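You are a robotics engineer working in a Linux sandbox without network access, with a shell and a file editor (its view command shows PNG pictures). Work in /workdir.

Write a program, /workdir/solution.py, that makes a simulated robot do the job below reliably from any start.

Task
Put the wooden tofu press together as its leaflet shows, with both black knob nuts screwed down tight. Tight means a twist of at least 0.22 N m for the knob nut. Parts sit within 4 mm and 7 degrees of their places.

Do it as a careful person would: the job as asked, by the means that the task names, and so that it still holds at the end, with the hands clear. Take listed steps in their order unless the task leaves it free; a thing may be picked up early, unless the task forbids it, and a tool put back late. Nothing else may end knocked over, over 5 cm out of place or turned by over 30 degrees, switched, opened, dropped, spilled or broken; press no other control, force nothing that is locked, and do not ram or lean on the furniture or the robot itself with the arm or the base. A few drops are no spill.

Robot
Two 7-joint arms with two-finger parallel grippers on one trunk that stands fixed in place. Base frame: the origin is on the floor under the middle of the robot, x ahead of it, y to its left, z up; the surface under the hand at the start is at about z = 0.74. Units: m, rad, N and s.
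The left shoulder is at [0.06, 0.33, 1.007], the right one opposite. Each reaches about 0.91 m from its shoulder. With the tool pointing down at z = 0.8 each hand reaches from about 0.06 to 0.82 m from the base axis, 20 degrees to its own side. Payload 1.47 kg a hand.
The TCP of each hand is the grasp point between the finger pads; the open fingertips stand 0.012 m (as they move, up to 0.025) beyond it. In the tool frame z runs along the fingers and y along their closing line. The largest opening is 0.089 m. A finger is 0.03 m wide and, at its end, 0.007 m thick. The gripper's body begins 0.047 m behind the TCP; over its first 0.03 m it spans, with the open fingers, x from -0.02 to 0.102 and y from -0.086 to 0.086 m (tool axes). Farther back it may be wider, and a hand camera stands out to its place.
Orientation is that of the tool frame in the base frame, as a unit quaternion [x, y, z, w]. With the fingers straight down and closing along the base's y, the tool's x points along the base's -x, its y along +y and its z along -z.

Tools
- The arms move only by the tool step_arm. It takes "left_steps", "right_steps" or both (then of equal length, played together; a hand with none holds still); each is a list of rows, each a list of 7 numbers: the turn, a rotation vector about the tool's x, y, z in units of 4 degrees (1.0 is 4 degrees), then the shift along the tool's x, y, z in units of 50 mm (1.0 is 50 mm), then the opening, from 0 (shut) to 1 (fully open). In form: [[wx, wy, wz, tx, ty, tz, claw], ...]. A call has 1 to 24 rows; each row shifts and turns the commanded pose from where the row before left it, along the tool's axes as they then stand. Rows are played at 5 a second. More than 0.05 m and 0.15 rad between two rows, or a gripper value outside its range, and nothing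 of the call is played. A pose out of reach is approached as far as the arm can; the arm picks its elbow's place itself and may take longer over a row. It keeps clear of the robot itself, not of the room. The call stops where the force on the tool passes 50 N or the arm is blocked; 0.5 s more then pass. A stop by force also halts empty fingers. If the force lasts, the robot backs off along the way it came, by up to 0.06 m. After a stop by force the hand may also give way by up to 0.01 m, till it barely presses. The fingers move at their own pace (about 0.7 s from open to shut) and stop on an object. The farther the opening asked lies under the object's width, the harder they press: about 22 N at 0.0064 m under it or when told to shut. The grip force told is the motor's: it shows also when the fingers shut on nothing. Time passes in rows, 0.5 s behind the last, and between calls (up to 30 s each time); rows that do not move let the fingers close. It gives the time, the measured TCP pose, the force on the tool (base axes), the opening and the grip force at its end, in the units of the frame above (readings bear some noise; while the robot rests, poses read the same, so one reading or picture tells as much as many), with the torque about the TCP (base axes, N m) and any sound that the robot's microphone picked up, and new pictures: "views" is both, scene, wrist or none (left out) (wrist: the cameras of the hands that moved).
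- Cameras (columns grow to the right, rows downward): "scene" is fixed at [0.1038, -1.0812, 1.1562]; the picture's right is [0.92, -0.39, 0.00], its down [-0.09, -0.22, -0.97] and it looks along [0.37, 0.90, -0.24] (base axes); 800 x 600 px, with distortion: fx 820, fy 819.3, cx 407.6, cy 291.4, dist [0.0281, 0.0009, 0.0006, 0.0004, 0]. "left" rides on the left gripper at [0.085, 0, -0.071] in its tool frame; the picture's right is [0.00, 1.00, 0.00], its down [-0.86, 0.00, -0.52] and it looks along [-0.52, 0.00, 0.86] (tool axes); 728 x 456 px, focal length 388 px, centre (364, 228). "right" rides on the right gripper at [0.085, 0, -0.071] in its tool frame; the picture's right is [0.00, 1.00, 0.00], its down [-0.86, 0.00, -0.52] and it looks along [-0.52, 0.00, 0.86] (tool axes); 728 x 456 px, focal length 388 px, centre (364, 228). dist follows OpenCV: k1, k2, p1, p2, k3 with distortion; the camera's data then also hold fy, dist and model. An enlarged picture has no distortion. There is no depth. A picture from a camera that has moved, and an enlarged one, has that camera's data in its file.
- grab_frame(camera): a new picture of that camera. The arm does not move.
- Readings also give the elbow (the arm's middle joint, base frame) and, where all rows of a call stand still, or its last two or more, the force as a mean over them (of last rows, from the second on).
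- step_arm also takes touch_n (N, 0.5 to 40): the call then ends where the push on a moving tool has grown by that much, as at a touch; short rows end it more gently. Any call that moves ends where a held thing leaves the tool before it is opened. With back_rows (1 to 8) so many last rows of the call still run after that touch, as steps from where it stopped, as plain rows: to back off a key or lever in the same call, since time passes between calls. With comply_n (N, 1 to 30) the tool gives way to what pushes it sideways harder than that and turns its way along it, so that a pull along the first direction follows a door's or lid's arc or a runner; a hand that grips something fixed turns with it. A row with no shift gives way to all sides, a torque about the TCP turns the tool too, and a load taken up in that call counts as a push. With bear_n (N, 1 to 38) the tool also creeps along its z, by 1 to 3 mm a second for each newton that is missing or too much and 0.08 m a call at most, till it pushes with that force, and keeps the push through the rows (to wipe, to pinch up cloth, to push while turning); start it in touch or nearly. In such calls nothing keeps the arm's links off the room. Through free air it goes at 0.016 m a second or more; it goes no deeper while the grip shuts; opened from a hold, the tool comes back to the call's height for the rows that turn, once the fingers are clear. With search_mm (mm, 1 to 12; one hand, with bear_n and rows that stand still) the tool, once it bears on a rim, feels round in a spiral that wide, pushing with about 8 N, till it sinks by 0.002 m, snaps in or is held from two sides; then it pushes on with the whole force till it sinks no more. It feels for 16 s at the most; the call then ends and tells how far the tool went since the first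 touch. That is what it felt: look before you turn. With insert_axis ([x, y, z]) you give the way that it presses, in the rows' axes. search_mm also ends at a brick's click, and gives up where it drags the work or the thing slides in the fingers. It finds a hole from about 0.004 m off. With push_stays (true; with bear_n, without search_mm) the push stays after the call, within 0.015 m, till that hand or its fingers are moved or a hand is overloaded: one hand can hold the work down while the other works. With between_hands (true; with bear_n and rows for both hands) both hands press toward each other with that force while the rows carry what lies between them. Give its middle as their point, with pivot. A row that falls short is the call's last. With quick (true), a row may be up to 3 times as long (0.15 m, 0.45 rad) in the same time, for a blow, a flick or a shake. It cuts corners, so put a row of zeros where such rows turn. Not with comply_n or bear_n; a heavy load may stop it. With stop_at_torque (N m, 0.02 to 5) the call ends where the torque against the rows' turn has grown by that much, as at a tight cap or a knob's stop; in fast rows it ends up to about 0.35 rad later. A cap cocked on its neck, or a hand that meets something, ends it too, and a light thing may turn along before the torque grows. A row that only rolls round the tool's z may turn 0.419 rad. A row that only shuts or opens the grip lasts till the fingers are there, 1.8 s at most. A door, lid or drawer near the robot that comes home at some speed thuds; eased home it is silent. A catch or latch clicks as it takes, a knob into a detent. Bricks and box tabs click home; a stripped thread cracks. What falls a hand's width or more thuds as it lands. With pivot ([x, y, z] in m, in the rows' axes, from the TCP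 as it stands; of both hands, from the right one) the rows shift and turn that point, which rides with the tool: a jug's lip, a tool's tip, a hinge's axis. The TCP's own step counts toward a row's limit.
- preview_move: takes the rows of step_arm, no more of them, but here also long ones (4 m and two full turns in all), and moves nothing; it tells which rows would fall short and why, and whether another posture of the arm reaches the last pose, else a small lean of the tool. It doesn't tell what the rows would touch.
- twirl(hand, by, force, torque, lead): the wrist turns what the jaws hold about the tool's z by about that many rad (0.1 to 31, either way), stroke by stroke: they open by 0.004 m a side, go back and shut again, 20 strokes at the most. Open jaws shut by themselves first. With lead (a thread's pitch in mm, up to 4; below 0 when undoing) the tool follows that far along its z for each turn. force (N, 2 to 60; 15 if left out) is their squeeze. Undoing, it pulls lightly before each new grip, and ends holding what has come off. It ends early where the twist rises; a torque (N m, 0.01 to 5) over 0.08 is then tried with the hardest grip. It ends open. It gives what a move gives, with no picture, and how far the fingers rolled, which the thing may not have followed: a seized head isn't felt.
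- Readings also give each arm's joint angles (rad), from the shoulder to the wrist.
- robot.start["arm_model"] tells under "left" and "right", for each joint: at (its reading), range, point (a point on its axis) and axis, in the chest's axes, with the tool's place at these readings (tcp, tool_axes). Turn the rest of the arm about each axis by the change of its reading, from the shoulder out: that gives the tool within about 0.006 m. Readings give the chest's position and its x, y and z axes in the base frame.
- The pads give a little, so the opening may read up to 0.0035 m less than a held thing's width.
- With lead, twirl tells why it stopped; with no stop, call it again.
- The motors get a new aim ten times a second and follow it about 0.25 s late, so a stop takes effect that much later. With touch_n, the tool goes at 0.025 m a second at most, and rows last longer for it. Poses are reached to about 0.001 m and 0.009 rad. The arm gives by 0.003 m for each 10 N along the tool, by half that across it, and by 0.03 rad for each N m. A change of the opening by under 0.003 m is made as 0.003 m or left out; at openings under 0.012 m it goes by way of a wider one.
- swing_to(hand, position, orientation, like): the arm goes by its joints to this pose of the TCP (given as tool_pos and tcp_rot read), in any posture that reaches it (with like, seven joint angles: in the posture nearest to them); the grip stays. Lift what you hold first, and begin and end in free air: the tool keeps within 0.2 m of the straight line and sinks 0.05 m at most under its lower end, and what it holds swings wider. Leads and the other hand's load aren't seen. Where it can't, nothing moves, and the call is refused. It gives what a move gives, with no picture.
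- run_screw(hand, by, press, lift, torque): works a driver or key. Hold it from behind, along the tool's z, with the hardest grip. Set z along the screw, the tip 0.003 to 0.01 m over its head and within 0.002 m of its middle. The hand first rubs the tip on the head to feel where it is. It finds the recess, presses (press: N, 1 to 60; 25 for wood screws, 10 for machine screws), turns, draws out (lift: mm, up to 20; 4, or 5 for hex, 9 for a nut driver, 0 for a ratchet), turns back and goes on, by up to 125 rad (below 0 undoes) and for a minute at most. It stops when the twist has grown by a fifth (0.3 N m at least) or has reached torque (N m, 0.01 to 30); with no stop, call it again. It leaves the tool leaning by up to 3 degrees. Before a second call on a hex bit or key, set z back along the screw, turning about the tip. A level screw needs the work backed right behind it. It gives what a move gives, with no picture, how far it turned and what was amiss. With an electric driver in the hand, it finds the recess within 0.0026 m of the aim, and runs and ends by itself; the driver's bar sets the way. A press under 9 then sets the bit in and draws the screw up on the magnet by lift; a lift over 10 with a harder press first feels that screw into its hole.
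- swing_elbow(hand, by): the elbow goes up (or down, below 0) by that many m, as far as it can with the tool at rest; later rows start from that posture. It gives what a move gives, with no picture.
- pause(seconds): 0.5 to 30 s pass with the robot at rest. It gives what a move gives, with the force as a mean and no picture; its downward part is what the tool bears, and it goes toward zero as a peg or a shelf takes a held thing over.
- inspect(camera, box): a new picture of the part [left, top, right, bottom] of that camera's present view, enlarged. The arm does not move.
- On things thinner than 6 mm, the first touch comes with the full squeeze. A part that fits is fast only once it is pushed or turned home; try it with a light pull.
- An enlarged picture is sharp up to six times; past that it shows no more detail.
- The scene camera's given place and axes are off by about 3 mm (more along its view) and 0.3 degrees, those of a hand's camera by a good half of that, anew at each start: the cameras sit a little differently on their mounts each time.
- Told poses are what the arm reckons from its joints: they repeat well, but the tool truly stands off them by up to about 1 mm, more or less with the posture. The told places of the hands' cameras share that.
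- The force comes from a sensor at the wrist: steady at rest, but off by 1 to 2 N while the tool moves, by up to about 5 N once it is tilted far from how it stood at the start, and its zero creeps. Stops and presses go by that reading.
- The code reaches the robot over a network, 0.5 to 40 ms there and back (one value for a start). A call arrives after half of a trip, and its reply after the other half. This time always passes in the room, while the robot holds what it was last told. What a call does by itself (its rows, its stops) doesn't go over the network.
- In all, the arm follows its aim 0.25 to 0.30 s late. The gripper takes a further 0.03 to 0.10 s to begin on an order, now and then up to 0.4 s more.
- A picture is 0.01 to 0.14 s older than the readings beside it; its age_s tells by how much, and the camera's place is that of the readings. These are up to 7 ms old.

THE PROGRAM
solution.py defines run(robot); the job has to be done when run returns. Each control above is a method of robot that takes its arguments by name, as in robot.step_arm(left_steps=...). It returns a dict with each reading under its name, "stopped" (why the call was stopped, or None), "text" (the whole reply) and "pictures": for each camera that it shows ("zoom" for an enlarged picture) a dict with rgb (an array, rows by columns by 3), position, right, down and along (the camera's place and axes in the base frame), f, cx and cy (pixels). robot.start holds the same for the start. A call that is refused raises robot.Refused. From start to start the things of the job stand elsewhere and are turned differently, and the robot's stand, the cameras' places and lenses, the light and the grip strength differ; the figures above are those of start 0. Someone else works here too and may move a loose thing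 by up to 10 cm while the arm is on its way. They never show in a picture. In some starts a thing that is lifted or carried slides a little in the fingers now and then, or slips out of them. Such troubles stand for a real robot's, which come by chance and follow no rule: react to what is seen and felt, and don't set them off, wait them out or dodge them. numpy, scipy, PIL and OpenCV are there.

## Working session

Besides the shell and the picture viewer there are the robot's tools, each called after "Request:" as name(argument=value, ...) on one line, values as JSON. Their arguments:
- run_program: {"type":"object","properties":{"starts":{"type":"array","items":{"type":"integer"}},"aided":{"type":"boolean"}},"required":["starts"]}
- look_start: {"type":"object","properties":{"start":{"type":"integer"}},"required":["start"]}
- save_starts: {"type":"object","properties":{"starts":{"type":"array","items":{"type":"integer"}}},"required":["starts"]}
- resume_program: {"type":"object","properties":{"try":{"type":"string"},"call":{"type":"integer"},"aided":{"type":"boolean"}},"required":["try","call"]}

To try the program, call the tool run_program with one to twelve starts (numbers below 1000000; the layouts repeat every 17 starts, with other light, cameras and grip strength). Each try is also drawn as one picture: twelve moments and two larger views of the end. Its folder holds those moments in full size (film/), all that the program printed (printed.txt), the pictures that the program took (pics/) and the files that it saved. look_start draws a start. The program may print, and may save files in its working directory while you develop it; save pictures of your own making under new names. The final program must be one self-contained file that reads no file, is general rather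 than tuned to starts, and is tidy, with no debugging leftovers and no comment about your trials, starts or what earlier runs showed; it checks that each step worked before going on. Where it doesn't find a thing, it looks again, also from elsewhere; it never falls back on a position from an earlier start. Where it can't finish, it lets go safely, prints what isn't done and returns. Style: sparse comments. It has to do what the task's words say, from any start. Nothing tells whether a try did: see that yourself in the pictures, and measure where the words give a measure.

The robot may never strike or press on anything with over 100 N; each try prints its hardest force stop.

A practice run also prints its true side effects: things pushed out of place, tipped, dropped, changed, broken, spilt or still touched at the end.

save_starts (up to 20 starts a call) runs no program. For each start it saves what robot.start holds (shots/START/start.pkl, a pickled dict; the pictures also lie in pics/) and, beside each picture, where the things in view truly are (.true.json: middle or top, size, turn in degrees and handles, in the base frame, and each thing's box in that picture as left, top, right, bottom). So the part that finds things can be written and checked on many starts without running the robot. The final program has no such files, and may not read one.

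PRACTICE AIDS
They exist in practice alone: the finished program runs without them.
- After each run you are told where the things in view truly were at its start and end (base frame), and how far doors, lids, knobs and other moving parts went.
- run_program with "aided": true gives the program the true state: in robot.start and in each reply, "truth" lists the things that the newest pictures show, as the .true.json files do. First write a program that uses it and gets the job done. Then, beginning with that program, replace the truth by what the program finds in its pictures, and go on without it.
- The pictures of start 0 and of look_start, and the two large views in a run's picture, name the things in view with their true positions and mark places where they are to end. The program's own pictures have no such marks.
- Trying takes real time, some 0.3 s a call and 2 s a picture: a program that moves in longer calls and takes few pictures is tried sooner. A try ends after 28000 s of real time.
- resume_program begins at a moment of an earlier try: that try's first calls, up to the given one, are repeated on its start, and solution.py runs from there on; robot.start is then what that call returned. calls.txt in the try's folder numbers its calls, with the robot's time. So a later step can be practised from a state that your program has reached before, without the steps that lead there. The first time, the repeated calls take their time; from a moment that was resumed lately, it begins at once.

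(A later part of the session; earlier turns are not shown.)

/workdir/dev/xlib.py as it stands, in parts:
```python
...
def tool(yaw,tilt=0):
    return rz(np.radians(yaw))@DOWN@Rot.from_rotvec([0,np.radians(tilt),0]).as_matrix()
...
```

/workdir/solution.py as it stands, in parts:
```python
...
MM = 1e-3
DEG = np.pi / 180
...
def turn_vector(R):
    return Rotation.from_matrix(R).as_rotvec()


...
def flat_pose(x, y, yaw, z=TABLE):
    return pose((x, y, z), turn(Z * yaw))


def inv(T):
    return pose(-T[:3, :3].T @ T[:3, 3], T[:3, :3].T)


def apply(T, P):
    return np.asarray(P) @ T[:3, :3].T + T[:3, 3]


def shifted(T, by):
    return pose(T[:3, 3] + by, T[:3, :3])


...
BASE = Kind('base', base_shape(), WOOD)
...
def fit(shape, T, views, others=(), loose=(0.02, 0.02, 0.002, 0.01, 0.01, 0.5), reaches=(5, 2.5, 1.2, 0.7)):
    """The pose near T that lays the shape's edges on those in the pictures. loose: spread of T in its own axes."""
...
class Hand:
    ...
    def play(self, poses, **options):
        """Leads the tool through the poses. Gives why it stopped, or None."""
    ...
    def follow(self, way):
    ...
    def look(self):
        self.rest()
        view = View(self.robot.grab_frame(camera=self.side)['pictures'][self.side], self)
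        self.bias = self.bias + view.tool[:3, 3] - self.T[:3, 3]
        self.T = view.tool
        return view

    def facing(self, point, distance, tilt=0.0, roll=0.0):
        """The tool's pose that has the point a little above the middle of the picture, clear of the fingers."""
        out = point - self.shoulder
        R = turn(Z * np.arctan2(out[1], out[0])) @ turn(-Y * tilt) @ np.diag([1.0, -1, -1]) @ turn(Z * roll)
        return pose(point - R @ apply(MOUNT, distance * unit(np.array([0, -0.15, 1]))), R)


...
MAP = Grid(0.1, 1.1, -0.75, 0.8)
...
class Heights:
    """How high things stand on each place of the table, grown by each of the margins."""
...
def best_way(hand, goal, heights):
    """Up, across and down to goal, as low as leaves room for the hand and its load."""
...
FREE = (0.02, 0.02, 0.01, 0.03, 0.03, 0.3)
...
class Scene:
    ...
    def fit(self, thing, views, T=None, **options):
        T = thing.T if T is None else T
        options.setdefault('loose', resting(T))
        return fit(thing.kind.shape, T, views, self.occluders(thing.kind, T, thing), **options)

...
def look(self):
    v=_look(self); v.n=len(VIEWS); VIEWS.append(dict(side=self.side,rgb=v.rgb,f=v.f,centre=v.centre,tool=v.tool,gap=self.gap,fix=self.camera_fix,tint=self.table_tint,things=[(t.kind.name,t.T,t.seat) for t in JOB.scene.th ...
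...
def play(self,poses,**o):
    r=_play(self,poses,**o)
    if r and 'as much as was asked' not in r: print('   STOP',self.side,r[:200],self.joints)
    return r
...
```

View /workdir/dev/m.png

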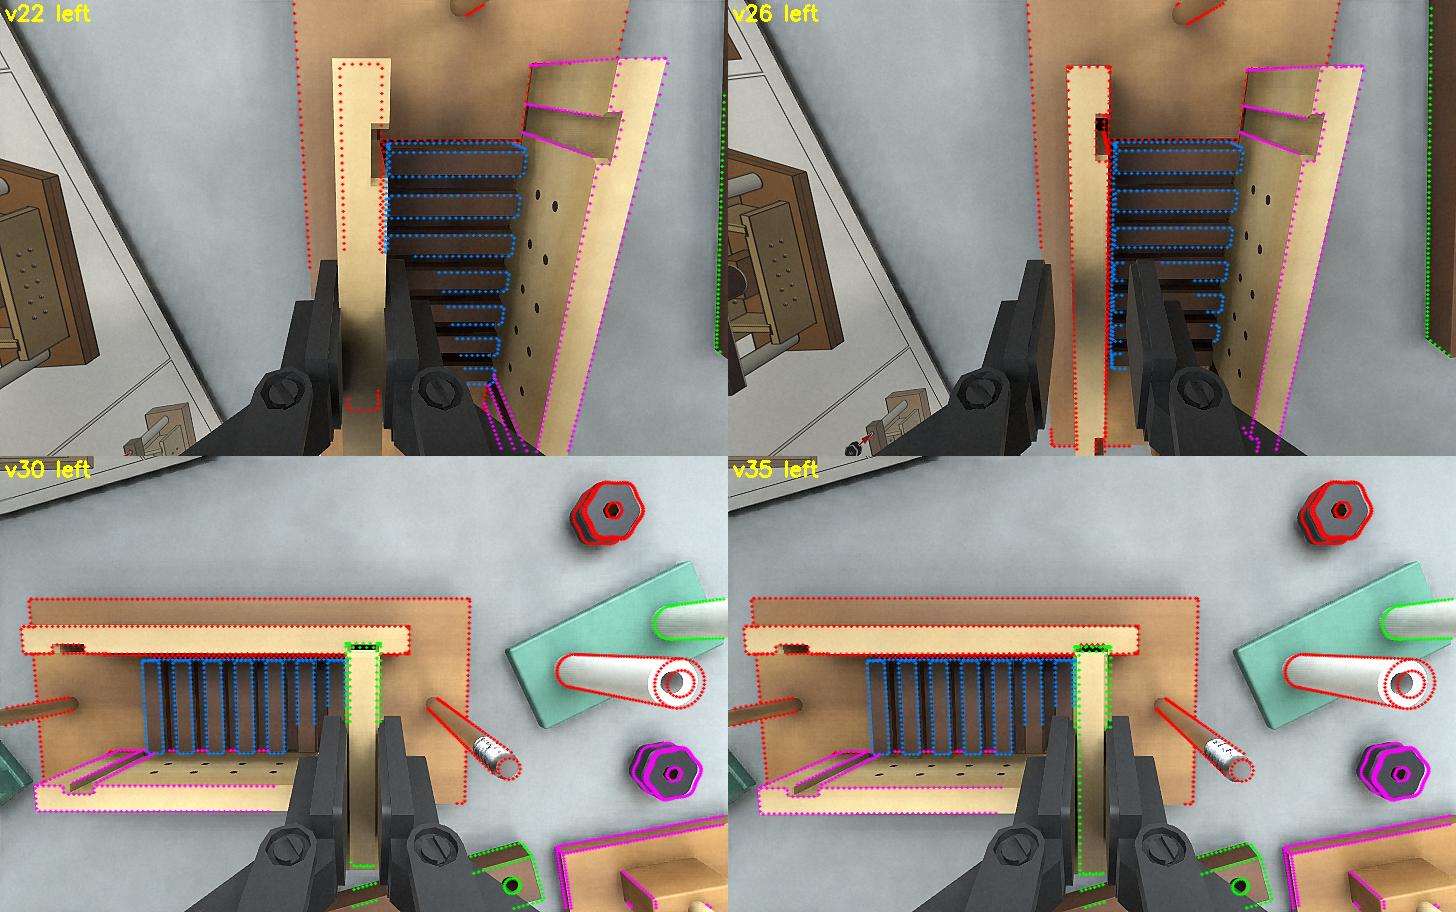

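```bash
cd /workdir && cat > dev/x.py <<'EOF'
def run(robot):
    h=Hand(robot,'left'); H=Heights([],np.zeros(MAP.size))
    for leg in best_way(h,h.facing(np.array([.653,.032,.76]),0.24,0.2,1.0),H): h.follow(leg)
    B=flat_pose(.653,.032,-106*DEG); v=h.look(); f=fit(BASE.shape,B,[v],loose=FREE); B=f.T; C0=v.tool; T0=v.tool
    for axis in (X,Y,Z):
        for i in range(7):
            h.play([shifted(h.T,axis*0.3*MM)]); v=h.look()
            f=fit(BASE.shape,B,[v],loose=FREE,reaches=(2.5,1.2,.7,.7)); C=B@inv(f.T)@v.tool
            p=0.06*Z
            print('seen',(apply(C,p)-apply(C0,p))*1e3,turn_vector(C[:3,:3]@C0[:3,:3].T)/DEG,'told',(apply(v.tool,p)-apply(T0,p))*1e3,turn_vector(v.tool[:3,:3]@T0[:3,:3].T)/DEG)
EOF
cat src/*.py dev/x.py > solution.py; sed -i 's/^def run(robot):\n    h=//' solution.py; echo "np.set_printoptions(precision=2,suppress=True)" >> solution.py
```

```text
(no output)
```

Request:
run_program(starts=[0])

```text
start 0: the program ran to its end; ended at 49 s after 69 calls; force stops 0; side effects: none; picture: runs/010_start0/film.png
truly, at the start (base frame, m): tofu press base middle [0.653, 0.032, 0.811], turned -106.0 degrees; ribbed drain board middle [0.516, 0.245, 0.749], turned 66.0 degrees; grooved side board middle [0.676, 0.3, 0.779], turned -70.0 degrees; end board middle [0.647, 0.237, 0.774], turned -70.0 degrees; grooved side board middle [0.721, 0.316, 0.779], turned -70.0 degrees; end board middle [0.614, 0.331, 0.774], turned -70.0 degrees; pressing lid middle [0.472, -0.18, 0.767], turned -95.0 degrees; round pressing block middle [0.476, -0.294, 0.753], turned 168.0 degrees; stop sleeve middle [0.618, -0.157, 0.79], turned 101.0 degrees; stop sleeve middle [0.629, -0.22, 0.79], turned 101.0 degrees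; cross bar middle [0.498, 0.018, 0.749], turned -90.0 degrees; knob nut middle [0.701, -0.196, 0.749], turned 103.0 degrees; knob nut middle [0.541, -0.197, 0.749], turned -5.0 degrees; baked mooncake middle [0.527, -0.395, 0.761], turned -100.0 degrees; green peg stand middle [0.623, -0.188, 0.755], turned -79.0 degrees; cooling board middle [0.572, -0.395, 0.745], turned -90.0 degrees
truly, at the end (base frame, m): tofu press base middle [0.653, 0.032, 0.811], turned -106.0 degrees; ribbed drain board middle [0.516, 0.245, 0.749], turned 66.0 degrees; grooved side board middle [0.676, 0.3, 0.779], turned -70.0 degrees; end board middle [0.647, 0.237, 0.774], turned -70.0 degrees; grooved side board middle [0.721, 0.316, 0.779], turned -70.0 degrees; end board middle [0.614, 0.331, 0.774], turned -70.0 degrees; pressing lid middle [0.472, -0.18, 0.767], turned -95.0 degrees; round pressing block middle [0.476, -0.294, 0.753], turned 168.0 degrees; stop sleeve middle [0.618, -0.157, 0.79], turned 101.0 degrees; stop sleeve middle [0.629, -0.22, 0.79], turned 101.0 degrees; cross bar middle [0.498, 0.018, 0.749], turned -90.0 degrees; knob nut middle [0.701, -0.196, 0.749], turned 103.0 degrees; knob nut middle [0.541, -0.197, 0.749], turned -5.0 degrees; green peg stand middle [0.623, -0.188, 0.755], turned -79.0 degrees; tofu press leaflet middle [0.896, -0.05, 0.873], turned -91.0 degrees; green drying rack middle [0.676, 0.3, 0.751], turned -70.0 degrees
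seen [ 0.01  0.01 -0.  ] [-0.01 -0.   -0.01] told [-0.01  0.01  0.  ] [ 0.  0. -0.]
seen [0.04 0.03 0.  ] [-0.01  0.01 -0.01] told [-0.    0.01  0.01] [0.01 0.   0.  ]
seen [ 0.97 -0.35  0.01] [-0.01  0.02 -0.01] told [ 1.08 -0.48  0.01] [0.   0.   0.01]
seen [ 0.96 -0.36  0.04] [-0.01  0.02 -0.  ] told [ 1.08 -0.48  0.01] [0.   0.   0.02]
seen [ 0.99 -0.34  0.01] [-0.02  0.04 -0.  ] told [ 1.07 -0.49  0.  ] [0.   0.   0.01]
seen [1.35 0.56 0.02] [-0.01  0.02 -0.01] told [1.71 0.5  0.1 ] [ 0.   -0.01  0.01]
seen [2.29 0.24 0.01] [-0.02  0.02 -0.01] told [2.2  0.14 0.12] [ 0.02  0.   -0.01]
seen [2.27 0.22 0.03] [-0.02  0.01 -0.02] told [2.2  0.14 0.12] [ 0.02  0.   -0.01]
seen [ 2.28  0.24 -0.01] [-0.01  0.01 -0.01] told [2.2  0.14 0.12] [ 0.02  0.   -0.  ]
seen [1.75 1.49 0.06] [-0.02  0.03 -0.01] told [1.7  1.48 0.19] [-0.01  0.   -0.  ]
seen [1.75 1.48 0.05] [-0.01  0.03 -0.01] told [1.7  1.48 0.19] [-0.01  0.   -0.  ]
seen [1.75 1.47 0.07] [-0.    0.04 -0.01] told [1.7  1.48 0.19] [-0.01  0.   -0.  ]
seen [1.76 1.48 0.02] [ 0.    0.04 -0.01] told [1.7  1.48 0.19] [-0.01  0.   -0.  ]
seen [2.15 2.38 0.02] [ 0.01  0.03 -0.01] told [2.1  2.29 0.09] [-0.  0. -0.]
seen [ 2.17  2.43 -0.02] [-0.    0.04  0.  ] told [2.1 2.3 0.1] [-0.  0.  0.]
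seen [2.14 2.37 0.01] [ 0.01  0.03 -0.01] told [2.09 2.3  0.1 ] [-0.  0. -0.]
seen [ 2.13  2.39 -0.03] [ 0.01  0.02 -0.01] told [2.1  2.29 0.09] [-0.  0. -0.]
seen [2.14 2.39 1.05] [ 0.01  0.03 -0.  ] told [2.2  2.65 0.92] [ 0.02 -0.    0.  ]
seen [2.15 2.39 1.04] [ 0.01  0.03 -0.01] told [2.21 2.65 0.93] [ 0.02 -0.    0.  ]
seen [2.15 2.36 1.06] [ 0.01  0.04 -0.  ] told [2.21 2.65 0.93] [ 0.02 -0.    0.  ]
seen [2.13 2.36 1.98] [ 0.02  0.03 -0.01] told [2.1  2.21 2.01] [ 0.01  0.01 -0.01]
```

```bash
cd /workdir && ls -la . src dev runs && wc -l src/*.py && cat src/a_geometry.py src/b_parts.py
```

```text
.:
total 96
drwxr-xr-x  9 agent agent  4096 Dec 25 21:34 .
drwxr-xr-x 22 root  root   4096 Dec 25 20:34 ..
drwxr-xr-x  2 agent agent  4096 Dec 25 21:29 __pycache__
drwxr-xr-x  2 agent agent  4096 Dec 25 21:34 dev
drwxr-xr-x  2 agent agent  4096 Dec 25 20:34 pics
drwxr-xr-x 14 agent agent  4096 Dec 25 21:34 runs
drwxr-xr-x 19 agent agent  4096 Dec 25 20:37 shots
-rw-r--r--  1 agent agent 58185 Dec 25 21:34 solution.py
drwxr-xr-x  2 agent agent  4096 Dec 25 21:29 src
drwxr-xr-x  3 agent agent  4096 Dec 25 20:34 start0

dev:
total 27656
drwxr-xr-x 2 agent agent    4096 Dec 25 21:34 .
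drwxr-xr-x 9 agent agent    4096 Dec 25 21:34 ..
-rwxr-xr-x 1 agent agent     212 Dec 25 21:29 build.sh
-rw-r--r-- 1 agent agent    2108 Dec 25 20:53 bundle.py
-rw-r--r-- 1 agent agent    2330 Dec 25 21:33 common.py
-rw-r--r-- 1 agent agent    1397 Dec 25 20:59 det.py
-rw-r--r-- 1 agent agent    2206 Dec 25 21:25 det2.py
-rw-r--r-- 1 agent agent    1976 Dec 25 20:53 edges.py
-rw-r--r-- 1 agent agent     457 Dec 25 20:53 fix13.pkl
-rw-r--r-- 1 agent agent     966 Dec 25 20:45 grid.py
-rw-r--r-- 1 agent agent    2019 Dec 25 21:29 hooks.py
-rw-r--r-- 1 agent agent 4099332 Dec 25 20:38 lay0.png
-rw-r--r-- 1 agent agent 4168818 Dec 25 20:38 lay1.png
-rw-r--r-- 1 agent agent 3955355 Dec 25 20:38 lay2.png
-rw-r--r-- 1 agent agent 4159548 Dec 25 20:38 lay3.png
-rw-r--r-- 1 agent agent 4052242 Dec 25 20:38 lay4.png
-rw-r--r-- 1 agent agent 2840844 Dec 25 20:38 lay5.png
-rw-r--r-- 1 agent agent     798 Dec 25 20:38 layouts.py
-rw-r--r-- 1 agent agent 2137651 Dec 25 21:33 m.png
-rw-r--r-- 1 agent agent 2798868 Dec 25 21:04 m2.png
-rw-r--r-- 1 agent agent    2473 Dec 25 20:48 meas.py
-rw-r--r-- 1 agent agent     630 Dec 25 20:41 mont.py
-rw-r--r-- 1 agent agent     805 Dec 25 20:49 mount.py
-rw-r--r-- 1 agent agent    1889 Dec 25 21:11 plan0.py
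-rw-r--r-- 1 agent agent     252 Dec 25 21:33 show.py
-rw-r--r-- 1 agent agent    3053 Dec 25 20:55 stats.py
-rw-r--r-- 1 agent agent    1430 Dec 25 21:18 survey_job.py
-rw-r--r-- 1 agent agent     681 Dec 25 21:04 top.py
-rw-r--r-- 1 agent agent     940 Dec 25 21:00 truth.py
-rw-r--r-- 1 agent agent     682 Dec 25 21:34 x.py
-rw-r--r-- 1 agent agent    2082 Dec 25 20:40 xlib.py

runs:
total 56
drwxr-xr-x 14 agent agent 4096 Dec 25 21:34 .
drwxr-xr-x  9 agent agent 4096 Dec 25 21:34 ..
drwxr-xr-x  4 agent agent 4096 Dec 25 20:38 002_start0
drwxr-xr-x  4 agent agent 4096 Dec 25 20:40 003_start0
drwxr-xr-x  4 agent agent 4096 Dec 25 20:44 004_start0
drwxr-xr-x  4 agent agent 4096 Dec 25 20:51 005_start13
drwxr-xr-x  4 agent agent 4096 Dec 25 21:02 006_start0
drwxr-xr-x  4 agent agent 4096 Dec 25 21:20 007_start7
drwxr-xr-x  4 agent agent 4096 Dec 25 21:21 008_start10
drwxr-xr-x  4 agent agent 4096 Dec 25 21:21 008_start11
drwxr-xr-x  4 agent agent 4096 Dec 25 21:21 008_start14
drwxr-xr-x  4 agent agent 4096 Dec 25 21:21 008_start4
drwxr-xr-x  4 agent agent 4096 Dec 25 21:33 009_start0
drwxr-xr-x  4 agent agent 4096 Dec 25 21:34 010_start0

src:
total 80
drwxr-xr-x 2 agent agent 4096 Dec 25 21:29 .
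drwxr-xr-x 9 agent agent 4096 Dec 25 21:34 ..
-rw-r--r-- 1 agent agent 6019 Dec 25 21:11 a_geometry.py
-rw-r--r-- 1 agent agent 8471 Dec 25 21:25 b_parts.py
-rw-r--r-- 1 agent agent 5198 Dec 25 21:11 c_fit.py
-rw-r--r-- 1 agent agent 7986 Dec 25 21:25 d_find.py
-rw-r--r-- 1 agent agent 5798 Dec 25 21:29 e_hand.py
-rw-r--r-- 1 agent agent 8132 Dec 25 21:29 f_plan.py
-rw-r--r-- 1 agent agent 6310 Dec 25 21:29 g_scene.py
-rw-r--r-- 1 agent agent 9542 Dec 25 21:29 h_job.py
  184 src/a_geometry.py
  230 src/b_parts.py
  102 src/c_fit.py
  165 src/d_find.py
  113 src/e_hand.py
  149 src/f_plan.py
  132 src/g_scene.py
  203 src/h_job.py
 1278 total
"""Puts the wooden tofu press together as its leaflet shows and tightens both knob nuts."""
import itertools
from collections import namedtuple
from functools import lru_cache

import cv2
import numpy as np
from scipy import fft, ndimage
from scipy.optimize import least_squares
from scipy.spatial import ConvexHull
from scipy.spatial.transform import Rotation

MM = 1e-3
DEG = np.pi / 180
TABLE = 0.74
X, Y, Z = np.eye(3)
norm = np.linalg.norm


class Trouble(Exception):
    pass


class Dropped(Trouble):
    pass


# ---------------------------------------------------------------- poses

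def turn(vector):
    return cv2.Rodrigues(np.asarray(vector, float))[0]


def turn_vector(R):
    return Rotation.from_matrix(R).as_rotvec()


def pose(p=(0, 0, 0), R=np.eye(3)):
    T = np.eye(4)
    T[:3, :3], T[:3, 3] = R, p
    return T


def flat_pose(x, y, yaw, z=TABLE):
    return pose((x, y, z), turn(Z * yaw))


def inv(T):
    return pose(-T[:3, :3].T @ T[:3, 3], T[:3, :3].T)


def apply(T, P):
    return np.asarray(P) @ T[:3, :3].T + T[:3, 3]


def shifted(T, by):
    return pose(T[:3, 3] + by, T[:3, :3])


def nudge(six):
    return pose(six[:3], turn(six[3:]))


def yaw_of(T):
    return np.arctan2(T[1, 0], T[0, 0])


def wrap(angle):
    return (angle + np.pi) % (2 * np.pi) - np.pi


def unit(v):
    return v / (norm(v, axis=-1, keepdims=True) + 1e-12)


def dot(a, b):
    return (a * b).sum(-1)


def between(A, B, step=0.035, turn_step=0.1):
    """Even steps from pose A, which is left out, to pose B."""
    shift, spin = B[:3, 3] - A[:3, 3], turn_vector(B[:3, :3] @ A[:3, :3].T)
    n = int(max(norm(shift) / step, norm(spin) / turn_step)) + 1
    return [pose(A[:3, 3] + s * shift, turn(s * spin) @ A[:3, :3]) for s in np.arange(1, n + 1) / n]


def swung(T, point, vector):
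    """T turned about an axis through the point."""
    R = turn(vector)
    return pose(point - R @ point, R) @ T


def apart(A, B):
    """Distance and angle between two poses."""
    return norm(A[:3, 3] - B[:3, 3]), norm(turn_vector(A[:3, :3].T @ B[:3, :3]))


# ---------------------------------------------------------------- shapes

def rect(hx, hy, z, x=0, y=0):
    return np.array([(x - hx, y - hy, z), (x + hx, y - hy, z), (x + hx, y + hy, z), (x - hx, y + hy, z)], float)


def circle(r, z, x=0, y=0, n=24, lobes=0.0):
    a = np.arange(n) * 2 * np.pi / n
    r = r + lobes * np.cos(6 * a)
    return np.stack([x + r * np.cos(a), y + r * np.sin(a), np.full(n, float(z))], 1)


class Shape:
    """Convex solids and the edges that a picture shows of them. Built in mm, kept in m."""

    def __init__(self, pitch=2.0, grain=4.0):
        self.pitch, self.grain = pitch, grain * MM
        self.solids, self.corners, self.tubes = [], [], []
        self.points, self.tangents, self.skin = np.zeros((0, 3)), np.zeros((0, 3)), np.zeros((0, 3))

    def solid(self, *corners):
        corners = np.vstack(corners) * MM
        hull = ConvexHull(corners)
        self.solids.append(np.unique(hull.equations.round(7), axis=0))
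        self.corners.append(corners)
        skin = []
        for a, b, c in corners[hull.simplices]:
            n = int(max(norm(b - a), norm(c - a), norm(c - b)) / (0.75 * self.grain)) + 1
            i, j = np.nonzero(np.add.outer(np.arange(n + 1), np.arange(n + 1)) <= n)
            skin.append(a + np.outer(i / n, b - a) + np.outer(j / n, c - a))
        skin = np.vstack([corners, *skin])
        self.skin = np.vstack([self.skin, skin[np.unique((skin / self.grain).round(), axis=0, return_index=True)[1]]])

    def box(self, hx, hy, z0, z1, x=0, y=0):
        self.solid(rect(hx, hy, z0, x, y), rect(hx, hy, z1, x, y))

    def tube(self, r, z0, z1, x=0, y=0):
        self.solid(circle(r, z0, x, y), circle(r, z1, x, y))
        self.tubes.append(np.array([r, z0, z1, x, y]) * MM)

    def line(self, a, b):
        a, b = np.array(a, float), np.array(b, float)
        n = max(1, round(norm(b - a) / self.pitch))
        self.points = np.vstack([self.points, (a + np.outer((np.arange(n) + 0.5) / n, b - a)) * MM])
        self.tangents = np.vstack([self.tangents, np.tile(unit(b - a), (n, 1))])

    def loop(self, corners):
        for a, b in zip(corners, np.roll(corners, -1, 0)):
            self.line(a, b)

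    def ring(self, *args, **kwargs):
        points = circle(*args, **kwargs)
        self.points = np.vstack([self.points, points * MM])
        self.tangents = np.vstack([self.tangents, unit(np.roll(points, -1, 0) - np.roll(points, 1, 0))])

    def posts(self, hx, hy, z0, z1):
        for a, b in zip(rect(hx, hy, z0), rect(hx, hy, z1)):
            self.line(a, b)

    def edges(self, eye):
        """Edge points and their directions, with the outlines of round parts as seen from eye."""
        points, tangents = [self.points], [self.tangents]
        for r, z0, z1, x, y in self.tubes:
            away = np.hypot(eye[0] - x, eye[1] - y)
            if away > 1.5 * r:
                z = np.arange(z0 + MM, z1 - MM, self.pitch * MM)
                for side in (-1, 1):
                    a = np.arctan2(eye[1] - y, eye[0] - x) + side * np.arccos(r / away)
                    points.append(np.outer(z, Z) + (x + r * np.cos(a), y + r * np.sin(a), 0))
                    tangents.append(np.tile(Z, (len(z), 1)))
        return np.vstack(points), np.vstack(tangents)

    def holds(self, points, grown):
        return any(((points @ faces[:, :3].T + faces[:, 3]).max(1) < grown).any() for faces in self.solids)

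    def hides(self, eye, points, grown):
        """Which of the points the solids, grown by so much, hide from eye."""
        hidden = np.zeros(len(points), bool)
        rays = points - eye
        for faces in self.solids:
            outside = faces[:, :3] @ eye + faces[:, 3] - grown
            rate = rays @ faces[:, :3].T
            rate[np.abs(rate) < 1e-9] = 1e-9
            at = -outside / rate
            hidden |= np.where(rate < 0, at, 0).max(1) < np.minimum(np.where(rate > 0, at, 1).min(1), 1)
        return hidden

# The parts: origin in the middle of the underside, x along the part, z up.
BASE_TOP, SLOT_FLOOR, POCKET_FLOOR, ROD_TOP = 23, 13, 19, 143
SLOT_Y, GROOVE_X, ROD_X = 36, 65, 105
LEAFLET_LEAN = 31 * DEG


def base_shape():
    s = Shape(3)
    s.box(125, 60, 0, SLOT_FLOOR)
    s.box(56, 26, 0, POCKET_FLOOR)
    s.loop(rect(125, 60, BASE_TOP))
    s.loop(rect(57, 27, BASE_TOP))
    s.posts(125, 60, 2, BASE_TOP)
    for k in (-1, 1):
        s.box(19.75, 60, 0, BASE_TOP, x=k * 105.25)
        s.box(125, 8, 0, BASE_TOP, y=k * 52)
        s.box(34, 28, 0, BASE_TOP, x=k * 91)
        s.box(57, 0.5, 0, BASE_TOP, y=k * 27.5)
        s.loop(rect(85.5, 8, BASE_TOP, y=k * (SLOT_Y + 0.1)))
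        s.tube(4, BASE_TOP, ROD_TOP - 2, x=k * ROD_X)
        s.ring(3, ROD_TOP, x=k * ROD_X, n=16)
        s.solid(circle(4, ROD_TOP - 2, x=k * ROD_X), circle(3, ROD_TOP, x=k * ROD_X))
    return s


def drain_shape():
    s = Shape(2.5)
    s.box(55.5, 25.5, 0, 13)
    s.loop(rect(55.5, 25.5, 1))
    s.posts(55.5, 25.5, 2, 17)
    for i in range(-3, 4):
        s.box(5, 25.5, 13, 18, x=i * 16.7)
        s.loop(rect(4.6, 25.5, 18, x=i * 16.7))
    return s


def side_shape():
    """The grooves are in the face toward +y."""
    s = Shape(2.5)
    s.box(85, 4, 0, 62, y=-2)
    s.box(58.5, 6, 0, 62)
    s.line((-85, -6, 62), (85, -6, 62))
    s.line((-58, 6, 62), (58, 6, 62))
    s.loop(rect(85, 6, 1.5))
    s.posts(85, 6, 2, 62)
    for k in (-1, 1):
        s.box(6.75, 6, 0, 62, x=k * 78.25)
        s.line((k * 85, -6, 62), (k * 85, 6, 62))
        s.line((k * 72, 6, 62), (k * 85, 6, 62))
        s.line((k * 59, 2, 62), (k * 71, 2, 62))
        for x, top in ((59.5, 58), (70.5, 72)):
            s.line((k * x, 6, 2), (k * x, 6, 59))
            s.line((k * top, 2, 62), (k * top, 6, 62))
    return s


def end_shape():
    s = Shape()
    s.solid(rect(32.3, 3.8, 0), rect(33.5, 5, 1.5), rect(33.5, 5, 50.5), rect(32.3, 3.8, 52))
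    for z, shoulder in ((0, 1.5), (52, 50.5)):
        s.loop(rect(32.3, 3.8, z))
        s.loop(rect(33.5, 5, shoulder))
    s.posts(33.5, 5, 2, 50)
    return s


def lid_shape():
    s = Shape()
    s.box(58.5, 28.5, 0, 10)
    s.box(24, 11, 10, 40)
    s.tube(5, 40, 50)
    s.solid(circle(5, 50), circle(3, 54))
    s.loop(rect(58.5, 28.5, 10))
    s.loop(rect(58.5, 28.5, 1.2))
    s.loop(rect(23.7, 10.7, 39.6))
    s.posts(23.7, 10.7, 11, 39)
    s.posts(58.5, 28.5, 2, 10)
    s.ring(3, 54, n=12)
    return s


def block_shape():
    s = Shape(1.5)
    s.tube(19, 0, 26)
    for z, lip in ((0.6, 0), (25.4, 26)):
        s.ring(19, z, n=60)
        s.ring(7.1, lip)
        s.ring(5.6, abs(lip - 1.5))
    return s


def sleeve_shape():
    s = Shape()
    s.tube(10, 0, 81)
    for z, lip in ((0.6, 0), (80.4, 81)):
        s.ring(10, z, n=40)
        s.ring(5.4, lip)
    return s


def bar_shape():
    s = Shape(3)
    s.box(122, 15, 0, 18)
    s.posts(121.8, 14.8, 1, 17)
    for z in (0.2, 17.8):
        s.loop(rect(121.8, 14.8, z))
    for z, k in itertools.product((0, 18), (-1, 1)):
        s.ring(5, z, x=k * ROD_X, n=20)
    return s


def nut_shape():
    """A knob with six lobes, one of them toward +x, on a boss."""
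    s = Shape(1.5)
    s.solid(circle(15.3, 6), circle(15.3, 17), circle(14.4, 18))
    for k in range(3):
        s.solid(np.vstack([rect(16.7, 2, 6), rect(16.7, 2, 17)]) @ turn(Z * k * np.pi / 3).T)
    s.tube(11, 0, 6)
    s.ring(15.3, 18, n=72, lobes=0.85)
    s.ring(16.2, 17, n=72, lobes=0.9)
    s.ring(16.2, 7, n=72, lobes=0.9)
    s.ring(4.25, 18, lobes=0.25)
    return s


def leaflet_shape():
    """The sheet's lower outline and its brown picture. Origin in the middle of the lower edge; it leans toward +y."""
    s = Shape(3)
    lean = turn(X * (np.pi / 2 - LEAFLET_LEAN)).T
    s.loop(rect(70.5, 33, 0, x=127.5, y=46) @ lean)
    for k in (-1, 1):
        s.line(k * 213 * X, k * 110 * X)
        s.line(k * 213 * X, (k * 213, 100, 0) @ lean)
    return s


def leaflet_bulk():
    s = Shape()
    for y in range(0, 170, 10):
        s.corners.append(rect(215, 5, (y + 10) / np.tan(LEAFLET_LEAN), y=y + 5) * MM)
    return s


def rack_shape():
    """What the drying rack hides of a board that stands in it."""
    s = Shape(grain=50)
    s.box(95, 30, 0, 15)
    return s


def finger_tip(gap):
    return np.interp(gap, (0, 0.018, 0.036, 0.053, 0.07, 0.089), (0.0248, 0.025, 0.0242, 0.022, 0.0183, 0.012))


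@lru_cache(None)
def fingers_shape(gap):
    s = Shape(grain=50)
    half, tip = gap / 2 / MM, finger_tip(gap) / MM
    for k in (-1, 1):
        s.box(15, 3.5, tip - 40, tip, y=k * (half + 3.5))
        s.box(15, 7, tip - 70, tip - 9, y=k * (half + 7))
    return s


@lru_cache(None)
def hand_shape(width, gap):
    """All that a hand takes up while its fingers go between gap and width."""
    s = Shape(grain=3)
    inner, outer, tip = width / 2 / MM + 3, gap / 2 / MM, finger_tip(width) / MM
    for k, (thick, z0, z1) in itertools.product((-1, 1), ((7, tip - 9, tip), (13, -12, tip - 9), (17, -30, -12))):
        s.box(15, (outer + thick - inner) / 2, z0, z1, y=k * (outer + thick + inner) / 2)
    s.grain = 6 * MM
    knuckle = 60 + 0.6 * outer
    for k in (-1, 1):
        s.solid(rect(9, 7, -28, y=k * (outer + 10)), rect(9, 15, -55, y=k * (knuckle - 15)),
                rect(9, 15, -85, y=k * (knuckle - 15)))
    s.solid(rect(24, 50, -47), rect(24, 50, -70), rect(38, 50, -100))
    s.box(12, 17, -113, -76, x=-45)
    s.box(18, 19, -98, -61, x=91)
    s.box(25, 10, -120, -90, x=55)
    s.grain = 20 * MM
    s.solid(circle(52, -100, n=12), circle(62, -300, n=12))
    return s


def about(axis, degrees, middle=0.0):
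    """A turn of a part about the point so many mm above its origin."""
    return swung(np.eye(4), middle * MM * Z, axis * degrees * DEG)


class Kind:
    """What is known of a part.

    floor: how high above the table it is laid out; body: half sizes and middle height of the box that the fingers
    take; pinches: the axes that they may close along; twins: poses that look and fit the same; seats: its places on
    the base; mouth: how far above its seat it first meets the press.
    """

    def __init__(self, name, shape, colour, count=1, floor=0, body=(0, 0, 0, 0), pinches=(Y,), folds=2, flips=False,
                 seats=(), mouth=0):
        self.name, self.shape, self.colour, self.count, self.floor = name, shape, colour, count, floor * MM
        self.half, self.middle, self.pinches = np.array(body[:3]) * MM, body[3] * MM * Z, pinches
        self.folds, self.round, self.mouth = folds, folds > 6, mouth * MM
        self.twins = [about(Z, 360 * k / folds) @ about(X, flip, body[3])
                      for k in range(folds) for flip in ((0, 180) if flips else (0,))]
        self.seats = [flat_pose(x * MM, y * MM, yaw * DEG, z * MM) for x, y, z, yaw in seats]


WOOD, DARK_WOOD, PALE_WOOD = (0.42, -0.01, -0.1), (0.33, -0.05, -0.42), (0.33, 0.04, 0.12)
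WHITE, BLACK = (0.02, 0, 0.25), (-0.03, -0.01, -0.5)
BASE = Kind('base', base_shape(), WOOD)
DRAIN = Kind('drain board', drain_shape(), DARK_WOOD, body=(55.5, 25.5, 9, 9), pinches=(Y, Z),
             seats=[(0, 0, POCKET_FLOOR, 0)], mouth=4)
SIDE = Kind('side board', side_shape(), PALE_WOOD, 2, floor=8, body=(85, 6, 31, 31), pinches=(Y, Z), folds=1,
            seats=[(0, -SLOT_Y, SLOT_FLOOR, 0), (0, SLOT_Y, SLOT_FLOOR, 180)], mouth=10)
END = Kind('end board', end_shape(), PALE_WOOD, 2, floor=8, body=(33.5, 5, 26, 26), pinches=(Y, X, Z), flips=True,
           seats=[(k * GROOVE_X, 0, BASE_TOP, 90) for k in (-1, 1)], mouth=52)
LID = Kind('lid', lid_shape(), WOOD, body=(24, 11, 15, 25), pinches=(Y, X), seats=[(0, 0, 37, 0)], mouth=38)
BLOCK = Kind('pressing block', block_shape(), DARK_WOOD, body=(19, 19, 13, 13), folds=24, flips=True,
             seats=[(0, 0, 77, 0)], mouth=14)
SLEEVE = Kind('sleeve', sleeve_shape(), WHITE, 2, floor=10, body=(10, 10, 40.5, 40.5), folds=24, flips=True,
              seats=[(k * ROD_X, 0, BASE_TOP, 0) for k in (-1, 1)], mouth=120)
BAR = Kind('cross bar', bar_shape(), DARK_WOOD, body=(122, 15, 9, 9), pinches=(Y, Z), flips=True,
           seats=[(0, 0, 104, 0)], mouth=39)
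NUT = Kind('knob nut', nut_shape(), BLACK, 2, body=(17, 15.4, 6, 12), pinches=(Y, X), folds=6,
           seats=[(k * ROD_X, 0, 130, 0) for k in (-1, 1)], mouth=13)
LEAFLET = Kind('leaflet', leaflet_shape(), None, folds=1)
LEAFLET_BULK, RACK = leaflet_bulk(), rack_shape()
STEPS = (DRAIN, SIDE, END, LID, BLOCK, SLEEVE, BAR, NUT)
```

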